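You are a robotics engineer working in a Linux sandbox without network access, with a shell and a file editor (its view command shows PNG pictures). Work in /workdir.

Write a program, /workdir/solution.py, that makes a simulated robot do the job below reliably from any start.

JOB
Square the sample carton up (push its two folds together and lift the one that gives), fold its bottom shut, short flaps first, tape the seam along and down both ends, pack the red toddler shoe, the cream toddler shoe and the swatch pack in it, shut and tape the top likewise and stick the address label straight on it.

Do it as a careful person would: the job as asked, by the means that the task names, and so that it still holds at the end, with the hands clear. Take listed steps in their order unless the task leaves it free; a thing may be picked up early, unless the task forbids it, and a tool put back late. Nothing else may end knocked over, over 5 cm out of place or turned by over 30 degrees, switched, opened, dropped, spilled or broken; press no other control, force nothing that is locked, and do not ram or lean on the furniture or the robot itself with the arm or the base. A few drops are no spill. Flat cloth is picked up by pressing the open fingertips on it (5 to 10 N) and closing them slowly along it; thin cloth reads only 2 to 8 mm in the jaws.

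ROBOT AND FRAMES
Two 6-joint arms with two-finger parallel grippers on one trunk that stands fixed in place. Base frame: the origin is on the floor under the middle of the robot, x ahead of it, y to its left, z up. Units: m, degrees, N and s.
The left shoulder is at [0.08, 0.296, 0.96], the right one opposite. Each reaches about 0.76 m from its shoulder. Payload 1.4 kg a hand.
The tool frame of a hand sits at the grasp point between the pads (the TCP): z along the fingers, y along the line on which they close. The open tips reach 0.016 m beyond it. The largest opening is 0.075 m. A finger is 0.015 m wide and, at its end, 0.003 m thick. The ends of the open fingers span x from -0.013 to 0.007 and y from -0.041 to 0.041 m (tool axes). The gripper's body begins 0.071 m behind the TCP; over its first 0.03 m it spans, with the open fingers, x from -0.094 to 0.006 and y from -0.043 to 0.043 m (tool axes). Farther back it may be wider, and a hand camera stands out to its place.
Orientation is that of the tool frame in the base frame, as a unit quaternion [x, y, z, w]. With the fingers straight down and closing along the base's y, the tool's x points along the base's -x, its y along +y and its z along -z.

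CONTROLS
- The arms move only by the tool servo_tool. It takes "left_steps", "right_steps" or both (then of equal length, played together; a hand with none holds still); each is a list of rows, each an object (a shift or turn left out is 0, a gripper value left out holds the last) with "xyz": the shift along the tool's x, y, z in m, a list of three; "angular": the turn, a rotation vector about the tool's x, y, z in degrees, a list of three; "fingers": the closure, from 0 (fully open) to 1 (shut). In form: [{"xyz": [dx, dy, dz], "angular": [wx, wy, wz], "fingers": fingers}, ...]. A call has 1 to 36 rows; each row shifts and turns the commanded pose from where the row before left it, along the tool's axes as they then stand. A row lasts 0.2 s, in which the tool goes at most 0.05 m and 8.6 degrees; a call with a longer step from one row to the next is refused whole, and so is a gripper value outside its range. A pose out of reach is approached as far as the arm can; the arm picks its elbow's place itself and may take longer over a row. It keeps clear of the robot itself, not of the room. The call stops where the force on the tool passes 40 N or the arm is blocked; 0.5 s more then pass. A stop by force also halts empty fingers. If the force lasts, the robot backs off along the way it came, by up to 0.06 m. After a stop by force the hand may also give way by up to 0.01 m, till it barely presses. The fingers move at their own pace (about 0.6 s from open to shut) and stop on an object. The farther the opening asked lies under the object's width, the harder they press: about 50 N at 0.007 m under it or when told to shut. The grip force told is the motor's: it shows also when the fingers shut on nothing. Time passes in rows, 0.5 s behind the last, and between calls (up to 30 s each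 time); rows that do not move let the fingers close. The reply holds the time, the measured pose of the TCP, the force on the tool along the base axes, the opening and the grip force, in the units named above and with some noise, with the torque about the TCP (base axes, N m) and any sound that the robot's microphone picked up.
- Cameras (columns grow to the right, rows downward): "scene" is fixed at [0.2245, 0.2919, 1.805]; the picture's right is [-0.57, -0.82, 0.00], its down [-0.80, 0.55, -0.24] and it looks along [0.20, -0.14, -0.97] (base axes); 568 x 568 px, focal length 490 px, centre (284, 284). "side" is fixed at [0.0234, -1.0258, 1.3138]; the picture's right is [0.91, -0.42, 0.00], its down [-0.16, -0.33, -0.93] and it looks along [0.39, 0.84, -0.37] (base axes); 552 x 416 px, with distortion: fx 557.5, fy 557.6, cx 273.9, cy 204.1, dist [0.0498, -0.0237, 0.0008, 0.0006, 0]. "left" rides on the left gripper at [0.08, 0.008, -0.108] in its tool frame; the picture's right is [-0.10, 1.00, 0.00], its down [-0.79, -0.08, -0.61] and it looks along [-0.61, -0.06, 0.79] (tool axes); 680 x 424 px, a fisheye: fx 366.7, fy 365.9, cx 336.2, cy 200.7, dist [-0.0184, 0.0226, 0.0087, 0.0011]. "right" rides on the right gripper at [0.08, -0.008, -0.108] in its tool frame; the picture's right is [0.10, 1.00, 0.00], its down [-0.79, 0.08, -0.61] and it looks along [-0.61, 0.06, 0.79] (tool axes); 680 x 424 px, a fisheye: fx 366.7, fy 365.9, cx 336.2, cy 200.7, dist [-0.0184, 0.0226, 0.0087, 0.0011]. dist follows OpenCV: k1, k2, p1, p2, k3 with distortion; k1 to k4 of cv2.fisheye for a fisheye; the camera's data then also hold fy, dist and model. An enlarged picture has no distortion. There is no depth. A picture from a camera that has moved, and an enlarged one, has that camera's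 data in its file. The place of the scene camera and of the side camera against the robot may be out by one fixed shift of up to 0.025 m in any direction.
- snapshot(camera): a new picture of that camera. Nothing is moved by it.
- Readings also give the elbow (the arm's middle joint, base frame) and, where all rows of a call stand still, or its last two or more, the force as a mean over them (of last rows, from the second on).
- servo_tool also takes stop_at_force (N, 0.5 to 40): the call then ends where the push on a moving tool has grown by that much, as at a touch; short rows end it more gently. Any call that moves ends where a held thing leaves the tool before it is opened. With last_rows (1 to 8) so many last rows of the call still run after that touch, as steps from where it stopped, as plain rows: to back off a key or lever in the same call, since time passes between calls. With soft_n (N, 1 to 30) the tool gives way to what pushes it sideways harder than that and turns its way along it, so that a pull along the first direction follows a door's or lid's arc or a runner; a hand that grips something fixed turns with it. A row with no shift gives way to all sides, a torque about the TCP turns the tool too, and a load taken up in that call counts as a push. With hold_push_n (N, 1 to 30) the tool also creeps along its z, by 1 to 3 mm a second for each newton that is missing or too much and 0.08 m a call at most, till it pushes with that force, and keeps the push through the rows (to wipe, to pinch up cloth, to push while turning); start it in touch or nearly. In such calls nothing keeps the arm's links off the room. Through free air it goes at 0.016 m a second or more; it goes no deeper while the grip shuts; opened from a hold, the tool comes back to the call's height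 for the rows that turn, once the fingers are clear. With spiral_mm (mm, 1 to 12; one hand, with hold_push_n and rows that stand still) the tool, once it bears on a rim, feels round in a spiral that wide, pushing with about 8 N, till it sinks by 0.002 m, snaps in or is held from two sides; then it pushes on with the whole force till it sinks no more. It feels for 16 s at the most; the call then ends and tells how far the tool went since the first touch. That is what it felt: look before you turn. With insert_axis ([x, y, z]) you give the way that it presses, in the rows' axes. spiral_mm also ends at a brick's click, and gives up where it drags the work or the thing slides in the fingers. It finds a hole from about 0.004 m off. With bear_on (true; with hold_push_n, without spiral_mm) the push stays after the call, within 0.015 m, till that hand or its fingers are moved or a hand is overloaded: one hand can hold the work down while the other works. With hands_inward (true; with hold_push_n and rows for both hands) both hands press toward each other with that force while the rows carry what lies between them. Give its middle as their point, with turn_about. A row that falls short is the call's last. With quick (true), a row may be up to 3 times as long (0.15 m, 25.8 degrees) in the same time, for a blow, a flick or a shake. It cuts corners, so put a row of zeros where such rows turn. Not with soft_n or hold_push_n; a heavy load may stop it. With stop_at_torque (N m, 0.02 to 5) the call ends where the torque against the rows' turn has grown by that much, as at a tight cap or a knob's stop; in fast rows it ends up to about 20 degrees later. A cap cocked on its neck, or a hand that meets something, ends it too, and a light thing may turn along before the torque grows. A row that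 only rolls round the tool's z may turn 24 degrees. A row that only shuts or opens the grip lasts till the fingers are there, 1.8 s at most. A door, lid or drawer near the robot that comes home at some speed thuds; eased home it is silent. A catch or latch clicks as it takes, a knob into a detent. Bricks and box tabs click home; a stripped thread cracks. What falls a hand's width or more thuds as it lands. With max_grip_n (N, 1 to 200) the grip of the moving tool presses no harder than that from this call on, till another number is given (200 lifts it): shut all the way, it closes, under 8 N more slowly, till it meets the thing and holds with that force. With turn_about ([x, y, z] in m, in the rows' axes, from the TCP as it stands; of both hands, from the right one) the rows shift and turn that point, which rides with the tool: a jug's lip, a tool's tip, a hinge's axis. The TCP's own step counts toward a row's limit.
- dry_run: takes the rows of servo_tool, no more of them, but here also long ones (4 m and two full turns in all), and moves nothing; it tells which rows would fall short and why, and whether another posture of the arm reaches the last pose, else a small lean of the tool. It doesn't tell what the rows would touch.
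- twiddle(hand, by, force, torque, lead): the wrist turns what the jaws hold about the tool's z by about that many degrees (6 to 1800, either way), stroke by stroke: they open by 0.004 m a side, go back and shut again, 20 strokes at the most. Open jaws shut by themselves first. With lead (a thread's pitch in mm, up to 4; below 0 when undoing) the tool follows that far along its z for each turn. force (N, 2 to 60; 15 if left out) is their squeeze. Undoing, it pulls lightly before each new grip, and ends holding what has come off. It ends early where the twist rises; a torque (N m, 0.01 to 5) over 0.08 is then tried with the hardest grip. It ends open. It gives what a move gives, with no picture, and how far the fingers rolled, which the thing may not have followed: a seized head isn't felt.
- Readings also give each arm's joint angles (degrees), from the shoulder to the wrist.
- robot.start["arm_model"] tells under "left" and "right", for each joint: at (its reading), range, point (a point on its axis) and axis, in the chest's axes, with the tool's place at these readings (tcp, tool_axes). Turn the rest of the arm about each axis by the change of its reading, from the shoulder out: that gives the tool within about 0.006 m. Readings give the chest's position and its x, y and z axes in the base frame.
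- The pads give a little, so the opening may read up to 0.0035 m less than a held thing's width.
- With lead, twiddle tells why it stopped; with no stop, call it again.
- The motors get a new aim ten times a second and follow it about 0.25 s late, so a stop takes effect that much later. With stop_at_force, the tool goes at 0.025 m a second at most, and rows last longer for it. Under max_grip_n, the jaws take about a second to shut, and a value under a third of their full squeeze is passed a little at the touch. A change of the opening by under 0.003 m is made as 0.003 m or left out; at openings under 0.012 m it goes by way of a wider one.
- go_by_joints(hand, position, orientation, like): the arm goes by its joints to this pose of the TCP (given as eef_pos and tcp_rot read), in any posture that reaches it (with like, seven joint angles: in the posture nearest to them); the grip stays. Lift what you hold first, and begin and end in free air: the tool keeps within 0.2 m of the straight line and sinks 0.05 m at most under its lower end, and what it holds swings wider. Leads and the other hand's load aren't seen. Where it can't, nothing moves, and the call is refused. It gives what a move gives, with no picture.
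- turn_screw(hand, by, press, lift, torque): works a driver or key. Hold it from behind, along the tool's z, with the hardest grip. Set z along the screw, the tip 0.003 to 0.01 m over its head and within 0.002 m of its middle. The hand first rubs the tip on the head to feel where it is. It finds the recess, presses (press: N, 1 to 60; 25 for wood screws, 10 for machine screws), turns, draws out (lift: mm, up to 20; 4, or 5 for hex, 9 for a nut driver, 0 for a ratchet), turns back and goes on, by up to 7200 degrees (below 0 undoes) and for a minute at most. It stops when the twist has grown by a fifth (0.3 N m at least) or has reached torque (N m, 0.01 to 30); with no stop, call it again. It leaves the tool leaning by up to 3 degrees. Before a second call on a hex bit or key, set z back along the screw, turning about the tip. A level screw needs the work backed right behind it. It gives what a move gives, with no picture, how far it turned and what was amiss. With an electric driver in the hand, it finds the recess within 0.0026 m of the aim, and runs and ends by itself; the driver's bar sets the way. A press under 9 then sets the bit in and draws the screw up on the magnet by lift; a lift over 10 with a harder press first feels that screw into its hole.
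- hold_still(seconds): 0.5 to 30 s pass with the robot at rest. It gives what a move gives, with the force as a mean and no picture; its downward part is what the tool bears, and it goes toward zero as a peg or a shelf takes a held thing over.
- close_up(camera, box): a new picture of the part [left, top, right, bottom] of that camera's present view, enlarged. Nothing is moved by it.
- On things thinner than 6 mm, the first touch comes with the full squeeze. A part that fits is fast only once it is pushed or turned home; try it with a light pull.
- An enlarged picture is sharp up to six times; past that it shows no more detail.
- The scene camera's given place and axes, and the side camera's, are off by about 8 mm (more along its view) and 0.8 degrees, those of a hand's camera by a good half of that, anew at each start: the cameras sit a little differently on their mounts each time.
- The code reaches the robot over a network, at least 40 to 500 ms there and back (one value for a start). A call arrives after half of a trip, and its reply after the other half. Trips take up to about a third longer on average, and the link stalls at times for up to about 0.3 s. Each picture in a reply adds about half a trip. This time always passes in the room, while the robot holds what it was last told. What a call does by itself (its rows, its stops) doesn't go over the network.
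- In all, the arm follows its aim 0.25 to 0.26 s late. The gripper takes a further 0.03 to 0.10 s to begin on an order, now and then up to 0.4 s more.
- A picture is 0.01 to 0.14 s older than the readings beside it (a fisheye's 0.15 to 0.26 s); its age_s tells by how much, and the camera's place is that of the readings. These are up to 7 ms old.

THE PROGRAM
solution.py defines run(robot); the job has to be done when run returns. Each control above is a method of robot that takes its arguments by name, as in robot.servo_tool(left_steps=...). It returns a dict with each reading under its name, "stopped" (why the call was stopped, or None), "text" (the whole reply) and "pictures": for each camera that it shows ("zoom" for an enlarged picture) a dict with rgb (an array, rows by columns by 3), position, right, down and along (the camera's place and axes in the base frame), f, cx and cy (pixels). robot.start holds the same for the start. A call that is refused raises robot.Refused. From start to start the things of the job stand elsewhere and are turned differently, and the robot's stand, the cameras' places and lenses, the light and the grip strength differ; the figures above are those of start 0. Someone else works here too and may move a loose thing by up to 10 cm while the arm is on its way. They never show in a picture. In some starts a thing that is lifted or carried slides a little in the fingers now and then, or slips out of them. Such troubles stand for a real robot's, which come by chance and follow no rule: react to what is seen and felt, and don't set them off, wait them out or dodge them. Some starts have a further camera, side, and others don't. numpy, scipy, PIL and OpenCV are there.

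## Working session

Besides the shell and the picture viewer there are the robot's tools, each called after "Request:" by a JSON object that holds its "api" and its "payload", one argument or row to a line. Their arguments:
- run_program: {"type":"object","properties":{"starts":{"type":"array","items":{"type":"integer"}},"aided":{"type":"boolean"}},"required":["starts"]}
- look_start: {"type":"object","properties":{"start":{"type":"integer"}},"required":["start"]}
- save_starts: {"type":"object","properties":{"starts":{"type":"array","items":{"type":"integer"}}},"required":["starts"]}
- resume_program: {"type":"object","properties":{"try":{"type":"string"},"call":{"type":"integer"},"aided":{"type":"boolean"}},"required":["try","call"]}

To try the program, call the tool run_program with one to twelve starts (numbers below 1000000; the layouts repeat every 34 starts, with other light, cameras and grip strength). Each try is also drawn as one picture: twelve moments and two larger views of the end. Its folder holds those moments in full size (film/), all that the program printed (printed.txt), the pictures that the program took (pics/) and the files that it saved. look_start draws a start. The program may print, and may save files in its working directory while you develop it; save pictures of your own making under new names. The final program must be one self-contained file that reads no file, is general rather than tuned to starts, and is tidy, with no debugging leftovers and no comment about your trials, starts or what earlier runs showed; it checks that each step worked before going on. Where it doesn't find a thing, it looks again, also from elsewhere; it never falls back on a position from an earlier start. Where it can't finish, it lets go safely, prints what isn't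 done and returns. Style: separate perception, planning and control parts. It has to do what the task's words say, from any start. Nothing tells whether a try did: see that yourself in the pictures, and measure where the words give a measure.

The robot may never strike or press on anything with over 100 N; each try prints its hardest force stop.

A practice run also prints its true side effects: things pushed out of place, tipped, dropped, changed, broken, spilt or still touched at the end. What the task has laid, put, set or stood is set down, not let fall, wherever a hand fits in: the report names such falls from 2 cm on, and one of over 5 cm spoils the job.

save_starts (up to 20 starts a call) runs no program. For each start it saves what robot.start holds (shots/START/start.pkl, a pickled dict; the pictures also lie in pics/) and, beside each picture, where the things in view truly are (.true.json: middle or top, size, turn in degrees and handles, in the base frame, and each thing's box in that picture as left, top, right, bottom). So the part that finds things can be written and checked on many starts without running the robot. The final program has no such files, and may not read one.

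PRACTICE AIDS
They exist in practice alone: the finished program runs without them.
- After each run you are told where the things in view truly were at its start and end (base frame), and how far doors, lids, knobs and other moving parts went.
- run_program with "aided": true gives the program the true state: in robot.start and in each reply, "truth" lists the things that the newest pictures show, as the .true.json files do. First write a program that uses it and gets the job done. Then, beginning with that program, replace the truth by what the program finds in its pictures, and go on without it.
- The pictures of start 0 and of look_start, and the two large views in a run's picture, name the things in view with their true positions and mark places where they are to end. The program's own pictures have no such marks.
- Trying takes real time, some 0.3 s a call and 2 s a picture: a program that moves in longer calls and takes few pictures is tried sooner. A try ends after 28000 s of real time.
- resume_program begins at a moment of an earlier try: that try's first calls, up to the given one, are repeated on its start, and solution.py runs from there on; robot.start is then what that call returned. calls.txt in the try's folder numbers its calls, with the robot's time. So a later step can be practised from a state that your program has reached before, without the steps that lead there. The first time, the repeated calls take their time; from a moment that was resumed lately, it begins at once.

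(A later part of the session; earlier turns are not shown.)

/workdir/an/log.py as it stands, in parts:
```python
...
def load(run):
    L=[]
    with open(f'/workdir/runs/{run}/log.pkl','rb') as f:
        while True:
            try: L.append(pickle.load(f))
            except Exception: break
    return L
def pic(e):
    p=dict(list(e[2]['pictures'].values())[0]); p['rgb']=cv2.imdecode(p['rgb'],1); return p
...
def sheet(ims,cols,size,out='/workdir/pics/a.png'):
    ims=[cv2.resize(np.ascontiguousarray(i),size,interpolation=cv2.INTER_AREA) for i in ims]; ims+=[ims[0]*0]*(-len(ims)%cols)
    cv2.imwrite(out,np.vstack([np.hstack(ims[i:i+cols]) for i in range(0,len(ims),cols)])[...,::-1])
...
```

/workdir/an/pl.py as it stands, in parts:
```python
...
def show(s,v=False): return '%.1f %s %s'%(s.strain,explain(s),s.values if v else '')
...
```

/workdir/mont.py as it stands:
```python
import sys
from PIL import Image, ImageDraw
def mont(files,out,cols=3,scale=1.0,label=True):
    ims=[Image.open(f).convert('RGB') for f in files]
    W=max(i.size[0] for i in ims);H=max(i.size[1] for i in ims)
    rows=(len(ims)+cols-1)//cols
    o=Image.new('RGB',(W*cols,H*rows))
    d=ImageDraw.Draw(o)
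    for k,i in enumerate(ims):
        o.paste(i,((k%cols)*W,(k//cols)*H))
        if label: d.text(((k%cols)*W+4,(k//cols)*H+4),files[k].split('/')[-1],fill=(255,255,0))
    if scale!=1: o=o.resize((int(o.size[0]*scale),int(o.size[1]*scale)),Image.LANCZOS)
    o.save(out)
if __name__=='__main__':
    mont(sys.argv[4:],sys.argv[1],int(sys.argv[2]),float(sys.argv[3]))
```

```bash
cd /workdir && cat src/e_job.py
```

```text
# ======================================================================================================
# JOB
# ======================================================================================================

FINDERS = {'gun': find_gun, 'label': find_label_on_feeder, 'red shoe': find_red_shoe, 'cream shoe': find_cream_shoe,
           'swatch pack': find_swatch}
SIGHTS = ((25, 30, 0), (0, 12, 0), (-5, 5, 45), (25, 10, 90), (5, 30, 90))


class Job:
    def __init__(self, robot):
        self.arms, self.eyes = Arms(robot), Eyes(robot)
        self.bench = Bench((0, 1), {})
        self.carton = self.station = self.gun_hold = None
        self.load = {hand: NO_BALLS for hand in SIDE}

    def steps(self):
        return [('find the things', self.survey),
                ('square the carton up', self.square),
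                ('stand it bottom up', self.tip),
                ('fold the short bottom flaps', partial(self.fold_short_flaps, 152)),
                ('fold the long bottom flaps', self.fold_long_flaps),
                ('tape one half of the bottom', self.tape),
                ('turn the carton round', self.turn_round),
                ('tape the other half of the bottom', self.tape),
                ('lay the carton down', self.tip),
                ('stand it on its bottom', self.tip),
                ('pack the swatch pack', partial(self.pack, 'swatch pack', (0.081, 0))),
                ('turn its free end to the right', self.turn_round),
                ('pack the red shoe', partial(self.pack, 'red shoe', (0.041, 0.034))),
                ('pack the cream shoe', partial(self.pack, 'cream shoe', (0.041, -0.031))),
                ('fold the short top flaps', partial(self.fold_short_flaps, 110)),
                ('fold the long top flaps', self.straddle),
                ('tape one half of the top', self.tape),
                ('turn the packed carton round', self.turn_round),
                ('tape the other half of the top', self.tape),
                ('stick the label on', self.stick_label),
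                ('clear the hands', self.stand_aside)]

    # --- Getting about ---

    def balls(self, *hands):
        arms = self.arms
        return np.vstack([arm_balls(hand, arms.true_joints(hand), arms.opening(hand), self.load[hand]) for hand in hands or SIDE])

    def travel(self, goals):
        """Takes hands to their goals round all that stands in the way: together if they can, else one by one."""
        arms = self.arms
        boxes = self.bench.boxes(*['gun'] * bool(self.gun_hold)) + (self.carton.boxes() if self.carton else [UNSEEN_THINGS])

        def route(hand, other):
            goal = goals[hand]
            return find_route(hand, arms.true_joints(hand), inverse(hand, goal.tcp, goal.axes)[0].clip(JOINT_LOW, JOINT_HIGH),
                              max(goal.opening, arms.opening(hand)), self.load[hand], boxes, other)

        def swept(hand, way):
            return arm_balls(hand, way, FULL_OPENING, self.load[hand])

        def follow(ways):
            every = 3 if max(np.abs(np.diff(way, axis=0)).max() for way in ways.values()) < 2.5 else 1
            arms.move({hand: [aim_of(hand, joints, goals[hand]) for joints in way[every:-1:every]] + [goals[hand]]
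                       for hand, way in ways.items()}, step=0.025 if self.gun_hold else 0.04, swing=8)

        if len(goals) == 2:
            ways = {hand: route(hand, NO_BALLS)[0] for hand in goals}
            gaps = gap_between(*(swept(*item) for item in ways.items()))
            if gaps.min() > min(0.02, gaps[0] - 0.003, gaps[-1] - 0.003):
                return follow(ways)
        for hand in sorted(goals, key=lambda hand: -SIDE[hand] * (goals[hand].tcp - arms.pose(hand)[0])[1]):
            follow({hand: route(hand, self.balls(of_hand(hand, 'right', 'left')))[0]})

    def stand_aside(self, *hands, swing=55):
        self.travel({hand: aside(hand, swing) for hand in hands or SIDE})

    def come(self, paths):
        self.travel({hand: path[0] for hand, path in paths.items()})
        self.arms.move({hand: path[1:] or path for hand, path in paths.items()}, step=0.018)
        self.arms.settle(*paths)

    def ready(self, plan):
        """The stroke of a plan; the carton is first shifted if the arms have too little room for it where it stands."""
        stroke = plan(self.carton, self.bench)
        if not stroke.sound:
            better = best_place(plan, self.carton, self.bench)
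            if better.strain < stroke.strain - 0.15:
                self.shift(better.place)
                stroke = plan(self.carton, self.bench)
        if stroke.strain > 2:
            raise Trouble('the arms have no room for it')
        return stroke

    # --- Looking ---

    def look(self, centre, radius):
        return self.eyes.zoom(centre, radius, self.balls())

    def see_carton(self, expected):
        self.carton = expected
        for swing, radius in ((None, 0.22), (45, 0.24), (85, 0.4)):
            if swing:
                self.stand_aside(swing=swing)
            found = find_carton(self.look(at_height(expected.centre, TABLE + 0.08), radius + 0.06 * isinstance(expected, FlatCarton)), expected)
            if found:
                self.carton = found
                return
        raise Trouble('the carton is not as it should be')

    def see_thing(self, name, looks=()):
        """Finds a thing in these looks, else where it was, else anywhere on the table."""
        known = self.bench.things.get(name)
        tiles = [(np.array([0.46, y, TABLE]), 0.28) for y in (0.38, 0, -0.38)]
        for swing in (None, 95, 60):
            if swing:
                self.stand_aside(swing=swing)
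            fresh = (self.look(*tile) for tile in ([(known.centre, 0.2)] if known else []) + tiles * bool(swing))
            found = next(filter(None, map(FINDERS[name], itertools.chain(looks, fresh))), None)
            if found:
                self.bench.things[name] = found
                return found
        raise Trouble(f'the {name} is nowhere to be seen')

    def survey(self):
        arms, eyes = self.arms, self.eyes
        for swing in (70, 100):
            self.stand_aside(swing=swing)
            overview = eyes.overview(self.balls())
            flat = find_flat_carton(overview)
            if flat:
                break
        else:
            raise Trouble('the carton is nowhere to be seen')
        scene_look, hand_looks = self.look(flat.centre, 0.27), {hand: [] for hand in SIDE}
        for angles in SIGHTS:
            self.come(plan_sight(flat, self.bench, *angles).phases['come'])
            for hand in SIDE:
                hand_looks[hand].append((eyes.as_read(hand), arms.joints(hand)))
        calibration = Calibration(flat, scene_look, hand_looks)
        if calibration.solve() < 0.4:
            raise Trouble('the cameras disagree about the carton')
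        arms.correct(calibration.arm_error)
        eyes.scene_error, eyes.mount_error = calibration.scene_error, calibration.mount_error
        self.stand_aside(swing=95)
        self.carton = calibration.flat
        self.bench.edge = find_table_edge(eyes.overview(self.balls()))
        looks = [self.look(np.array([0.46, y, TABLE]), 0.28) for y in (0.32, -0.38)]
        for name in FINDERS:
            self.see_thing(name, looks)

    # --- Moving the carton ---

    def shift(self, goal):
        arms = self.arms
        for _ in range(7):
            if abs(goal.heading - self.carton.heading) < 6 and np.linalg.norm((goal.centre - self.carton.centre)[:2]) < 0.012:
                break
            plan = plan_drag if isinstance(goal, FlatCarton) else plan_shift
            self.handle(plan(self.carton, self.bench, goal))
        else:
            raise Trouble('the carton does not go where it is needed')
        self.carton = replace(self.carton, heading=wrap(self.carton.heading + 90, 180) - 90)

    def handle(self, stroke):
        """Plays a stroke that needs no feeling, and looks at what came of it."""
        come, *work, go = stroke.phases.values()
        self.come(come)
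        for paths in work:
            self.arms.work(paths)
        self.arms.move(go, step=0.02)
        self.see_carton(stroke.result)

    def turn_round(self):
        self.shift(self.carton.moved(0, 0, 180))

    def tip(self):
        if not self.station:
            beside_gun = np.array([0.4, self.bench.things['gun'].centre[1] - 0.25, TABLE])
            self.station = plan_tape(Carton(beside_gun, -85, SHUT), self.bench, movable=True).place
        self.handle(self.ready(partial(plan_tip, goal=self.station)))

    # --- Folding ---

    def square(self):
        arms = self.arms
        stroke = self.ready(plan_square)
        phases, along = stroke.phases, self.carton.along
        felt = {hand: ZERO for hand in SIDE}

        def work(paths, step=0.012):
            arms.work({hand: [aim.shifted(felt[hand]) for aim in path] for hand, path in paths.items()}, step)

        self.come(phases['come'])
        if any(arms.lag(hand)[2] < -0.012 for hand in SIDE):
            raise Trouble('a fingertip does not get down beside its fold')
        work(phases['touch'], 0.005)
        work(phases['close'], 0.005)
        felt = {hand: -along * (arms.lag(hand) @ along) - UP * arms.lag(hand)[2].clip(-0.005, 0.005) for hand in SIDE}
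        if abs((felt['left'] - felt['right']) @ along) > 0.022:
            raise Trouble('the fingertips missed the folds')
        work(phases['lift'], 0.005)
        for left, right in zip(*phases['press'].values()):
            work({'left': [left], 'right': [right]})
            if arms.lag('right')[2] < 0.004:
                break
        work(phases['raise'])
        if np.linalg.norm(arms.lag('right') - arms.lag('left')) > 0.05:
            raise Trouble('the fold did not give')
        for name in ('open', 'regrip', 'erect', 'bear', 'yield', 'overbend'):
            work(phases[name], 0.02 if name == 'yield' else 0.012)
        arms.wait(8)
        work(phases['ease'])
        arms.move(phases['go'])
        self.see_carton(stroke.result.moved(*felt['right'][:2]))
        if abs(self.carton.shear) > 12:
            raise Trouble('the carton is not square')

    def fold(self, stroke):
        """Folds flaps and keeps them down for a while, so that they spring back less."""
        arms = self.arms
        come, *work, ease, go = stroke.phases.values()
        self.come(come)
        for paths in work:
            arms.work(paths)
        if any(arms.lag(hand) @ unit(arms.aim[hand].push) > 0.025 for hand in SIDE):
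            raise Trouble('a flap does not go down')
        arms.wait(14)
        arms.work(ease)
        arms.move(go, step=0.02)
        self.see_carton(stroke.result)

    def fold_short_flaps(self, bend):
        self.fold(self.ready(partial(plan_short_flaps, bend=bend)))

    def fold_long_flaps(self):
        self.fold(self.ready(plan_long_flaps))

    def straddle(self):
        self.fold(self.ready(plan_straddle))

    # --- Taping ---

    def take_gun(self, hold):
        arms = self.arms
        phases = gun_phases(self.see_thing('gun'), hold)
        self.come(phases['reach'])
        arms.move(phases['grasp'], step=0.012)
        arms.settle('left')
        arms.grip('left', 0)
        arms.wait(0.5)
        if not 0.014 < arms.opening('left') < 0.027:
            raise Trouble('the fingers missed the handle')
        self.gun_hold, self.load['left'] = hold, hold.balls(GUN_BALLS)
        arms.work(phases['lift'], 0.015)

    def lay_gun_back(self):
        arms = self.arms
        phases = gun_phases(self.bench.things['gun'], self.gun_hold)
        self.come(phases['lower'])
        arms.work(phases['lay'])
        arms.grip('left', 0.045)
        self.gun_hold, self.load['left'] = None, NO_BALLS
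        arms.move(phases['leave'])

    def tape(self):
        arms = self.arms
        hold, make_phases = self.ready(plan_tape).result
        self.stand_aside('left')
        self.take_gun(hold)
        phases = make_phases(self.carton, hold)
        self.come(phases['come'])
        arms.work(phases['hold'], 0.006)
        if arms.lag('right')[2] < -0.014:
            raise Trouble('the flaps do not shut')
        self.carton = replace(self.carton, upper=SHUT)
        self.come(phases['over'])
        for name in ('press', 'seam', 'round', 'lean'):
            arms.work(phases[name], 0.006, 3)
        for aim in phases['leg']['left']:
            arms.work({'left': [aim]}, 0.006)
        arms.work(phases['ease'])
        arms.work(phases['cut'], 0.015)
        arms.move(phases['go'], step=0.02)
        arms.work(phases['release'], 0.008)
        self.lay_gun_back()
        self.see_carton(self.carton)

    # --- Packing and labelling ---

    def pack(self, name, spot):
        arms = self.arms
        self.stand_aside(swing=95)
        thing = self.see_thing(name)
        stroke = self.ready(partial(plan_pack, name=name, spot=spot))
        phases = stroke.phases
        self.stand_aside('right')
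        self.come(phases['come'])
        arms.move(phases['grasp'], step=0.012)
        arms.settle('left')
        arms.grip('left', 0, 22)
        arms.wait(0.5)
        if abs(arms.opening('left') - thing.GRIPPED) > 0.012:
            raise Trouble(f'the fingers missed the {name}')
        del self.bench.things[name]
        self.load['left'] = stroke.load
        arms.work(phases['lift'], 0.015)
        self.come(phases['over'])
        for aim in phases['lower']['left']:
            arms.move({'left': [aim]}, step=0.012)
            if arms.lag('left')[2] < -0.015:
                raise Trouble(f'the {name} does not go in')
        arms.work(phases['set'], 0.004)
        arms.grip('left', phases['go']['left'][0].opening)
        self.load['left'] = NO_BALLS
        arms.work(phases['go'], 0.015)
        self.see_carton(self.carton)

    def stick_label(self):
        arms = self.arms
        self.stand_aside(swing=95)
        self.see_thing('label')
        stroke = self.ready(plan_label)
        phases = stroke.phases
        self.stand_aside('left')
        self.come(phases['come'])
        arms.move(phases['grasp'], step=0.008)
        arms.settle('right')
        for opening in (0.015, 0):
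            arms.grip('right', opening)
        arms.work(phases['peel'], 0.006)
        self.load['right'] = np.array([[0, 0, 0.06, 0.05]])
        self.come(phases['over'])
        self.load['right'] = NO_BALLS
        arms.move(phases['lay'], step=0.008)
        arms.settle('right')
        arms.work(phases['touch'])
        self.come(phases['near'])
        arms.work(phases['pin'], 0.006)
        arms.grip('right', 0.011)
        arms.work(phases['go'], 0.006)
        arms.work(phases['dab'])
        self.stand_aside()
        print(find_label_on_carton(self.look(stroke.result.centre, 0.16), stroke.result))


def run(robot):
    job = Job(robot)
    for name, step in job.steps():
        step()
```

```bash
cd /workdir; ls; ls an
```

```text
__pycache__
an
b.sh
dev
last.sh
mk.sh
mont.py
pics
plot.py
runs
shots
solution.py
src
start0
v.sh
c1.py
c2.py
c3.py
c4.py
c5.py
c6.py
c7.py
fake.py
l2.py
lay.py
layouts.json
log.py
mklay.py
p1.py
p2.py
pl.py
q1.py
q2.py
s1.py
s2.py
s3.py
s4.py
s5.py
s6.py
```

```bash
cd /workdir && cat runs/038_start39/trace.txt | cut -c1-190; cat an/p2.py; cat an/log.py v.sh last.sh
```

```text
=== 0 find the things (call 0, real 0s)
  1    7s follow.travel.stand_aside l[-2 0 1] r[0 -4 1] b:-,-,-,- t:-,-,-,- 
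   pic 2 snapshot scene
   pic 3 close_up scene
  4   14s follow.travel.come       l[11 3 2] r[3 7 6] c[481 -126 747] h-91 t0 w2 b:0,0,0,0 t:-,-,-,0 
  5   16s come.survey              l[1 -1 2] r[-2 4 2] c[481 -126 747] h-91 t0 w2 b:0,0,0,0 t:-,-,-,0 
  6   17s settle.come.survey       r[2 3 3] c[481 -126 747] h-91 t0 w2 b:0,0,0,0 t:-,-,-,0 
  7   18s settle.come.survey       r[1 -2 0] c[481 -126 747] h-91 t0 w2 b:0,0,0,0 t:-,-,-,0 
   pic 8 snapshot left
   pic 9 snapshot right
 10   26s follow.travel.come       l[-2 -2 -4] r[-1 2 -4] c[481 -126 747] h-91 t0 w2 b:0,0,0,0 t:0,-,0,0 
 11   27s come.survey              l[-1 1 -3] r[-1 1 -2] c[481 -126 747] h-91 t0 w2 b:0,0,0,0 t:0,-,0,0 
 12   28s settle.come.survey       l[-1 0 1] r[-2 -2 1] c[481 -126 747] h-91 t0 w2 b:0,0,0,0 t:0,-,0,0 
 13   30s settle.come.survey       r[3 1 1] c[481 -126 747] h-91 t0 w2 b:0,0,0,0 t:0,-,0,0 
   pic 14 snapshot left
   pic 15 snapshot right
 16   33s follow.travel.come       l[2 -2 1] r[-2 0 -2] c[481 -126 747] h-91 t0 w2 b:0,0,0,0 t:0,-,-,0 
 17   35s come.survey              l[1 1 2] r[1 -2 -2] c[481 -126 747] h-91 t0 w2 b:0,0,0,0 t:0,-,-,0 
 18   36s settle.come.survey       r[0 0 -2] c[481 -126 747] h-91 t0 w2 b:0,0,0,0 t:0,-,-,0 
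   pic 19 snapshot left
   pic 20 snapshot right
 21   40s follow.travel.come       l[2 -1 6] r[1 0 6] c[481 -126 747] h-91 t0 w2 b:0,0,0,0 t:0,-,-,0 
 22   41s come.survey              l[1 -1 6] r[2 1 4] c[481 -126 747] h-91 t0 w2 b:0,0,0,0 t:0,-,-,0 
 23   42s settle.come.survey       l[-1 -1 1] r[1 1 2] c[481 -126 747] h-91 t0 w2 b:0,0,0,0 t:0,-,-,0 
 24   44s settle.come.survey       r[1 0 1] c[481 -126 747] h-91 t0 w2 b:0,0,0,0 t:0,-,-,0 
   pic 25 snapshot left
   pic 26 snapshot right
 27   47s follow.travel.come       l[-1 0 -6] r[-3 3 -2] c[481 -126 747] h-91 t0 w2 b:0,0,-,0 t:0,-,-,0 
 28   49s come.survey              l[1 2 -5] r[-1 -4 -3] c[481 -126 747] h-91 t0 w2 b:0,0,-,0 t:0,-,-,0 
 29   50s settle.come.survey       l[-2 -1 -1] r[-2 1 -2] c[481 -126 747] h-91 t0 w2 b:0,0,-,0 t:0,-,-,0 
 30   51s settle.come.survey       r[-3 1 0] c[481 -126 747] h-91 t0 w2 b:0,0,-,0 t:0,-,-,0 
   pic 31 snapshot left
   pic 32 snapshot right
   CAL 0.78 [8 -12 -8] {'left': (array([-0.3, -0. ,  0.8, -2.1, -0.4, -0.5]), '[1 4 0]'), 'right': (array([ 0.3, -0.1,  0.3, -3. ,  1.1, -0.1]), '[-3 -1 2]')} [8 -1]
 33   60s follow.travel.stand_aside l[-1 2 -1] r[0 -4 -2] b:-,-,-,- t:-,-,-,- 
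   pic 34 snapshot scene
   pic 35 close_up scene
   pic 36 close_up scene
   SEE gun [516 149] 9.1 err [14 1] 0.1  BAD
   SEE label [447 -431] 178.2 err [8 -1] -0.8  
   SEE red shoe NONE   
   SEE cream shoe [393 319] -167.4 err [9 -2] 1.6  
   SEE swatch pack [586 350] 60.0 err [8 -2] -0.0  
=== 1 square the carton up (call 36, real 57s)
   PLAN strain 0.46
 37   68s follow.travel.come       l[1 4 3] r[1 -3 -2] c[481 -126 747] h-91 t0 w2 b:0,0,0,- t:0,0,-,- 
 38   71s come.square              l[3 -1 0] r[1 0 1] c[481 -126 747] h-91 t0 w2 b:0,0,0,- t:0,0,-,- 
 39   72s settle.come.square       l[2 -2 -2] c[481 -126 747] h-91 t0 w2 b:0,0,0,- t:0,0,-,- 
 40   73s settle.come.square       l[-3 1 -1] c[481 -126 747] h-91 t0 w2 b:0,0,0,- t:0,0,-,- 
 41   75s square                   l[4 -2 2]f2 r[2 1 0]f2 c[481 -126 747] h-91 t0 w2 b:0,0,0,- t:0,0,-,- 
 42   77s square                   l[1 -5 1]f6 r[2 -1 0]f6 c[483 -130 747] h-91 t0 w2 b:0,0,-,0 t:0,0,-,- 
 43   79s square                   l[0 2 -1]f10 r[2 -2 2]f10 c[484 -131 756] h-92 t0 w2 b:0,0,-,0 t:0,0,-,- 
 44   81s square                   l[1 4 -1]f16 r[1 -3 -2]f16 c[484 -131 757] h-91 t0 w2 b:0,0,-,0 t:0,0,-,- 
 45   83s square                   l[-1 3 -2]f12 r[2 -1 -2]f12 c[484 -119 788] h-92 t0 w31 b:0,0,-,0 t:0,0,-,- 
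 46   91s square.OPEN              l[-3 -2 -2] r[2 6 -1] c[484 -128 767] h-92 t0 w16 b:0,0,-,0 t:0,0,-,- 
 47   92s square.REGRIP            l[-3 3 -1] r[-2 1 -2] c[484 -128 767] h-92 t0 w16 b:0,0,0,- t:0,0,-,- 
 48   98s square.ERECT             l[-3 -6 3]f1 r[-1 2 -9]f1 c[485 -156 834] h-90 t0 w95 b:0,0,0,0 t:0,0,-,0 
 49  100s square.BEAR              r[-1 3 -9]f3 c[486 -156 834] h-91 t0 w95 b:0,0,0,0 t:0,0,-,0 
 50  103s square.YIELD             l[2 -4 9] c[484 -156 828] h-90 t0 w92 b:0,0,-,0 t:-,0,-,0 
 51  107s square.OVERBEND          r[3 27 -23]f1 c[487 -74 803] h-91 t0 w135 b:0,0,0,0 t:-,0,0,- 
 53  119s square.OVERBEND          r[0 -1 8]f1 c[484 -99 826] h-92 t0 w102 b:0,0,-,0 t:0,0,-,0 
 54  121s square.OVERBEND.GO       r[0 2 1] c[484 -112 828] h-92 t0 w93 b:0,0,-,0 t:0,0,-,0 
   pic 55 close_up scene
   SEE carton 0.2s [492 -112] -92.9 err [8 0] -0.2 shear 4 
=== 2 stand it bottom up (call 55, real 140s)
   PLAN strain 0.13
 56  125s follow.travel.come       l[0 -2 8] r[0 3 5] c[483 -113 828] h-92 t0 w92 b:0,0,-,0 t:0,0,-,- 
 57  127s come.handle              l[0 -1 -1] r[3 -3 4] c[483 -113 828] h-92 t0 w92 b:0,0,-,0 t:0,0,-,- 
 58  129s settle.come.handle       r[-2 0 -2] c[483 -113 828] h-92 t0 w92 b:0,0,-,0 t:0,0,-,- 
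 59  130s settle.come.handle       l[-2 0 -5] r[-4 1 -3] c[483 -113 828] h-92 t0 w92 b:0,0,-,0 t:0,0,-,- 
 60  132s handle.SQUEEZE           l[-2 2 -3]f11 r[5 -1 3]f11 c[486 -114 829] h-92 t0 w88 b:0,0,0,0 t:0,0,-,- 
 61  139s handle.WORK              l[6 -3 1]f11 r[0 -4 -10]f11 c[383 -99 876] h-90 t-89 w82 b:0,0,0,0 t:0,0,0,- 
 62  141s handle.EASE              l[0 -4 5] r[1 1 -4] c[388 -100 876] h-91 t-89 w82 b:0,0,0,0 t:0,0,0,- 
 63  143s handle.GO                l[-1 0 4] r[2 1 2] c[388 -100 876] h-91 t-89 w82 b:0,0,0,0 t:0,0,-,- 
   pic 64 close_up scene
   SEE carton 0.8s NONE   
=== 3 fold the short bottom flaps (call 64, real 167s)
   PLAN strain 0.05
 65  151s follow.travel.come       l[-1 0 0] r[-5 1 -1] c[388 -100 876] h-91 t-89 w82 b:0,0,0,0 t:0,0,-,- 
 66  153s come.fold                l[0 0 0] r[2 1 0] c[388 -100 876] h-91 t-89 w82 b:0,0,0,0 t:0,0,0,- 
 67  157s fold.WORK                l[-14 -15 -60]f4 r[-44 -15 -48]f4 c[385 -87 876] h-50 t-87 w2 b:2,2,-2,-3 t:-,0,-1,0 
TROUBLE a flap does not go down
   pic 68 snapshot scene
import os; os.environ['OMP_NUM_THREADS']=os.environ['OPENBLAS_NUM_THREADS']='1'
from log import *
import time,re
M=src('a','b','c'); h=open('/workdir/dev/h.py').read(); exec(h[h.index('def _true_carton'):h.index('def _state')],M.__dict__)
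globals().update({k:v for k,v in M.__dict__.items() if k[:2]!='__'})
def dd(a,b,per=360): return None if a is None else (((a.centre-b.centre)[:2]*1000).round().astype(int).tolist(),round(float(wrap(a.heading-b.heading,per)),1))
def survey(run):
    L=load(run); T={}; H={'left':[],'right':[]}; sl=None
    for e in L:
        T.update(names(e[2].get('truth')))
        if 'time' in e[2]: r=e[2]
        if e[0]=='snapshot' and e[1]['camera']=='scene':
            if sl: break
            ov=View(pic(e)); white=table_white(ov)
        if e[0]=='close_up': sl=Look(View(pic(e)),white)
        if e[0]=='snapshot' and e[1]['camera']!='scene':
            h=e[1]['camera']; v=View(pic(e)); H[h].append((Look(v,table_white(v)),np.delete(r[h+'_joint angles'],2)))
    c=_true_carton(T,T); return find_flat_carton(Look(ov,white)),sl,H,FlatCarton(c[1],heading_of(c[2][:,0]))
if __name__=='__main__':
    f,sl,H,ft=survey(sys.argv[1]); c=Calibration(f,sl,H); a=c.solve(); print(dd(f,ft),dd(c.flat,ft),a,{h:c.mount_error[h][0]*1000 for h in SIDE}); ims=[]
    for i,(lk,v) in enumerate(zip(c.looks,c.views)):
        im=lk.view.rgb.copy(); o=outline_of(v,c.flat.boxes())
        for p in v.project(edge_points(c.flat.boxes()))[o]: cv2.circle(im,tuple(np.round(p).astype(int).tolist()),2,(0,255,0),-1)
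        if i:
            h='left' if i<6 else 'right'
            for p in c.tips[h] if c.tips[h] is not None else []: cv2.circle(im,tuple(np.round(p).astype(int).tolist()),3,(255,0,0),-1)
            ims.append(im)
    sheet([ims[i] for i in (0,1,2,3,4,5,6,8,9)],3,(600,374))
import pickle,cv2,numpy as np,sys
np.set_printoptions(precision=4,suppress=True,linewidth=170)
def load(run):
    L=[]
    with open(f'/workdir/runs/{run}/log.pkl','rb') as f:
        while True:
            try: L.append(pickle.load(f))
            except Exception: break
    return L
def pic(e):
    p=dict(list(e[2]['pictures'].values())[0]); p['rgb']=cv2.imdecode(p['rgb'],1); return p
def names(tr):
    T={}
    for t in tr or []:
        n=t['name']
        if n=='toddler shoe': n='red shoe' if t['size'][2]<0.0445 else 'cream shoe'
        T[n.replace('sample carton ','')]=t
    return T
def sheet(ims,cols,size,out='/workdir/pics/a.png'):
    ims=[cv2.resize(np.ascontiguousarray(i),size,interpolation=cv2.INTER_AREA) for i in ims]; ims+=[ims[0]*0]*(-len(ims)%cols)
    cv2.imwrite(out,np.vstack([np.hstack(ims[i:i+cols]) for i in range(0,len(ims),cols)])[...,::-1])
def src(*parts):
    import glob,types
    m=types.ModuleType('sol'); sys.modules['sol']=m
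    for p in parts:
        f=glob.glob(f'/workdir/src/{p}_*.py')[0]; exec(compile(open(f).read(),f,'exec'),m.__dict__)
    return m
#!/bin/bash
# v.sh cols scale [first [count]] : montage of the last run's pictures -> pics/a.png
cd /workdir; d=$(./last.sh); python3 mont.py pics/a.png $1 $2 $(ls $d/pics/*.png | grep -v /000_ | tail -n +${3:-1} | head -${4:-40})
#!/bin/bash
ls -d /workdir/runs/* | sort -t/ -k4 -n | tail -${1:-1}
```

View /workdir/pics/a.png

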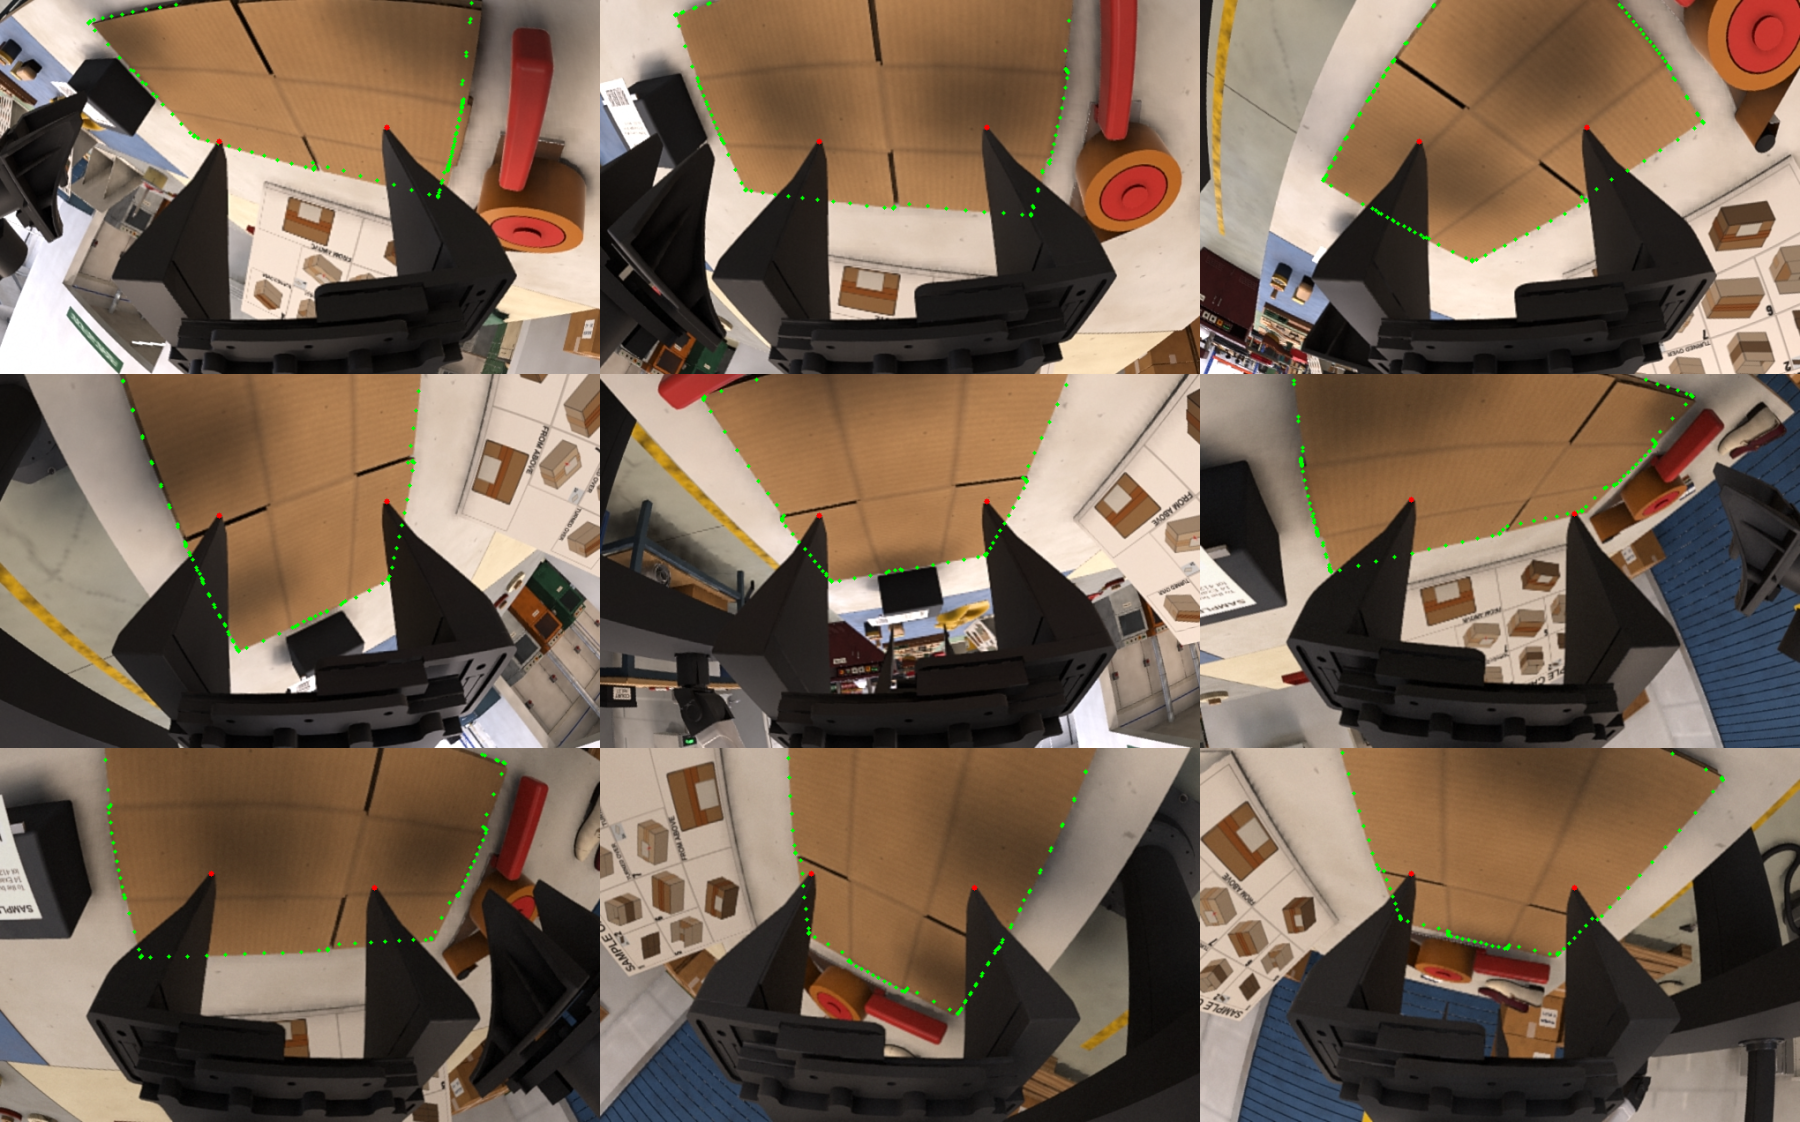

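```bash
cd /workdir && sed -n '/=== 3/,$p' runs/038_start46/trace.txt | grep -v settle | sed 's/ t:.*\(t:\)\?[-0-9,]* / /; s/follow.travel/f/' | cut -c1-150 | awk 'NR<62 || /SEE|grip|===|pic/'
```

```text
=== 3 fold the short bottom flaps (call 65, real 163s)
   PLAN strain 0.05
 66  148s f.come       l[-2 0 0] r[3 -3 -1] c[407 -101 876] h-92 t-89 w85 b:0,0,0,0 
 67  149s come.fold                l[1 1 -3] r[-1 0 -1] c[407 -101 876] h-92 t-89 w85 b:0,0,0,0 
 70  157s fold.WORK                l[5 -8 0]f4 r[-1 5 0]f4 c[408 -101 876] h-93 t-89 w87 b:151,148,-1,-1 
 72  173s fold.EASE                l[-1 0 3] r[-3 0 1] c[408 -101 876] h-93 t-89 w87 b:94,91,-1,-1 
 73  176s fold.GO                  l[0 -3 0] r[-2 2 0] c[408 -101 876] h-93 t-89 w87 b:94,91,-1,-1 
   pic 74 close_up scene
   SEE carton 0.1s [411 -100] -93.7 err [3 1] -0.4 shear -4 
=== 4 fold the long bottom flaps (call 74, real 208s)
   PLAN strain 0.01
 75  179s f.come       l[1 2 3] r[0 2 -2] c[408 -101 876] h-93 t-89 w87 b:94,91,-1,-1 
 76  181s come.fold                l[1 1 2] r[-1 0 3] c[408 -101 876] h-93 t-89 w87 b:94,91,-1,0 
 78  186s fold.WORK                l[2 1 -2]f7 r[-5 -2 2]f7 c[406 -99 876] h-102 t-89 w91 b:94,91,90,90 
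 80  203s fold.EASE                l[0 -1 -1] r[1 -3 -3] c[406 -100 876] h-102 t-89 w91 b:94,91,53,53 
 81  205s fold.GO                  l[0 0 -2] r[2 -2 -3] c[406 -100 876] h-102 t-89 w91 b:94,91,53,53 
   pic 82 close_up scene
   SEE carton 0.2s [408 -99] -102.6 err [2 0] -0.3 shear 1 
=== 5 tape one half of the bottom (call 82, real 242s)
   PLAN strain 0.04
 83  212s f.stand_aside l[1 1 -1] c[406 -100 876] h-102 t-89 w91 b:94,91,53,53 
   pic 84 close_up scene
   SEE gun [439 182] 8.1 err [10 1] 0.1  
 85  220s f.come       l[2 1 1] c[406 -100 876] h-102 t-89 w91 b:94,91,53,53 
 86  222s come.take_gun            l[-1 -3 -1] c[406 -100 876] h-102 t-89 w91 b:94,91,53,53 
 88  225s take_gun.GRASP           l[3 -1 0] c[406 -100 876] h-102 t-89 w91 b:94,91,53,53 
   pic 91 snapshot left
 92 grip left 0.000 -> 0.0218 ('red tape gun', True, 'in tool', '[-48 14 14]', 'at', '[429 178 769]', 9.0, 0)
 94  234s take_gun.LIFT            l[-5 1 -2] c[406 -100 876] h-102 t-89 w91 b:94,91,53,53 
 95  237s f.come       r[-1 -3 1] c[406 -100 876] h-102 t-89 w91 b:94,91,53,53 
 96  239s come.tape                r[1 -1 1] c[406 -100 876] h-102 t-89 w91 b:94,91,53,53 
 97  242s tape.HOLD                r[-3 2 1]f15 c[406 -100 876] h-102 t-89 w91 b:94,91,90,89 
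 98  249s f.come       l[-2 2 -16] c[406 -100 876] h-102 t-89 w91 b:94,91,90,89 
 99  251s come.tape                l[-1 2 -3] c[406 -100 876] h-102 t-89 w91 b:94,91,90,89 
102  256s tape.PRESS               l[5 0 4]f8 c[406 -100 876] h-102 t-89 w91 b:94,92,90,90 rip
103  262s tape.SEAM                l[7 -1 5]f8 c[406 -100 876] h-102 t-89 w91 b:94,92,90,90 rip
104  266s tape.ROUND               l[6 -2 2] c[406 -100 876] h-102 t-89 w91 b:94,92,90,90 
105  268s tape.LEAN                l[10 3 -1]f7 r[-2 0 2]f17 c[406 -100 876] h-102 t-89 w91 b:94,92,90,90 rip
106  269s tape.LEAN                l[10 2 1]f7 c[406 -100 876] h-102 t-89 w91 b:94,92,90,90 rip
107  271s tape.LEAN                l[10 3 1]f7 c[406 -100 876] h-102 t-89 w91 b:94,92,90,90 rip
108  273s tape.LEAN                l[12 2 1]f7 c[406 -100 876] h-102 t-89 w91 b:94,92,90,90 
109  274s tape.LEAN.EASE           l[7 -4 2] r[-3 3 2]f15 c[406 -100 876] h-102 t-89 w91 b:94,92,90,90 
110  277s tape.LEAN.CUT            l[3 -7 5] c[406 -100 876] h-102 t-89 w91 b:94,92,90,90 snap
111  279s tape.LEAN.GO             l[2 -5 3] c[406 -100 876] h-102 t-89 w91 b:94,92,90,90 
112  282s tape.LEAN.RELEASE        r[1 2 1] c[406 -100 876] h-102 t-89 w91 b:94,92,90,90 
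113  289s f.come       l[8 3 6] c[406 -100 876] h-102 t-89 w91 b:94,92,90,90 
114  292s come.lay_gun_back        l[8 -2 6] c[406 -100 876] h-102 t-89 w91 b:94,92,90,90 
116  296s lay_gun_back.LAY         l[1 -3 1] c[406 -100 876] h-102 t-89 w91 b:94,92,90,90 
117 grip left 0.045 -> 0.0447 ('red tape gun', True, 'in tool', '[-51 11 12]', 'at', '[428 178 769]', 8.0, 0)
118  299s lay_gun_back.LEAVE       l[5 -3 6] c[406 -100 876] h-102 t-89 w91 b:94,92,90,90 
   pic 119 close_up scene
   SEE carton 0.1s [409 -100] -102.6 err [3 0] -0.2 shear 0 
=== 6 turn the carton round (call 119, real 390s)
120  303s f.come       l[2 0 1] r[0 1 0] c[406 -100 876] h-102 t-89 w91 b:94,92,90,90 
121  305s come.handle              l[1 2 1] r[2 -1 4] c[406 -100 876] h-102 t-89 w91 b:94,92,90,90 
124  309s handle.SQUEEZE           l[-1 1 -1]f6 r[3 -2 0]f6 c[408 -100 876] h-102 t-89 w91 b:94,92,90,90 
125  314s handle.WORK              l[-3 4 -4]f7 r[-2 0 -1]f7 c[409 -101 877] h-34 t-89 w91 b:94,92,90,90 
126  316s handle.EASE              l[-1 1 2] r[-3 2 -4] c[407 -100 876] h-35 t-89 w91 b:94,92,90,90 
127  317s handle.GO                l[0 1 1] r[-3 0 -6] c[407 -100 876] h-35 t-89 w91 b:94,92,90,90 
   pic 128 close_up scene
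   SEE carton 0.1s [410 -100] -36.1 err [3 0] -0.9 shear 2 
   pic 137 close_up scene
   SEE carton 0.1s [406 -101] 58.6 err [3 -1] 0.1 shear 1 
   pic 146 close_up scene
   SEE carton 0.1s [408 -101] 77.8 err [3 0] -0.1 shear 1 
=== 7 tape the other half of the bottom (call 146, real 459s)
   pic 148 close_up scene
   SEE gun [439 179] 8.2 err [11 1] 0.2  
   pic 152 snapshot left
153 grip left 0.000 -> 0.0218 ('red tape gun', True, 'in tool', '[-46 14 17]', 'at', '[429 176 769]', 9.0, 0)
178 grip left 0.045 -> 0.0447 ('red tape gun', True, 'in tool', '[-52 9 12]', 'at', '[426 174 769]', 8.0, 0)
   pic 180 close_up scene
   SEE carton 0.1s [412 -101] -101.6 err [3 0] -0.1 shear 0 
=== 8 lay the carton down (call 180, real 609s)
   pic 189 close_up scene
   SEE carton 0.1s [418 -107] -90.0 err [3 -1] -0.7  
=== 9 stand it on its bottom (call 189, real 633s)
   pic 198 close_up scene
   SEE carton 0.2s [416 -96] -87.7 err [4 -2] -0.1  
=== 10 pack the swatch pack (call 198, real 658s)
   pic 200 close_up scene
   SEE swatch pack [664 307] 21.2 err [7 -4] -0.8  
   pic 208 snapshot left
209 grip left 0.000 -> 0.0000 ('swatch pack', True, 'in tool', '[-40 0 38]', 'at', '[717 333 752]', 20.0, 0)
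   pic 211 snapshot scene
```

```bash
cd /workdir && cat > an/show.py <<'E'
# show.py cols size RUN:call,call ... -> pics/a.png
from log import *
cols,size=int(sys.argv[1]),int(sys.argv[2]); ims=[]
for a in sys.argv[3:]:
    run,calls=a.split(':'); L=load(run); c0=L[0][1].get('call',0)
    for c in calls.split(','):
        im=pic(L[int(c)-c0])['rgb'].copy(); cv2.putText(im,f'{run[-3:]}:{c}',(5,25),0,.8,(255,255,0),2); ims.append(im)
h=max(i.shape[0]/i.shape[1] for i in ims)
ims=[np.pad(i,((0,int(i.shape[1]*h)-i.shape[0]+1),(0,0),(0,0))) for i in ims]
sheet(ims,cols,(size,int(size*h)))
E
grep pic runs/038_start46/trace.txt | tail -22 | tr '\n' ' '
```

```text
   pic 33 snapshot right    pic 35 snapshot scene    pic 36 close_up scene    pic 37 close_up scene    pic 56 close_up scene    pic 65 close_up scene    pic 74 close_up scene    pic 82 close_up scene    pic 84 close_up scene    pic 91 snapshot left    pic 119 close_up scene    pic 128 close_up scene    pic 137 close_up scene    pic 146 close_up scene    pic 148 close_up scene    pic 152 snapshot left    pic 180 close_up scene    pic 189 close_up scene    pic 198 close_up scene    pic 200 close_up scene    pic 208 snapshot left    pic 211 snapshot scene 
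```

```bash
cd /workdir/an && python3 show.py 3 600 038_start46:65,119,180,198,91,208
```

```text
(no output)
```

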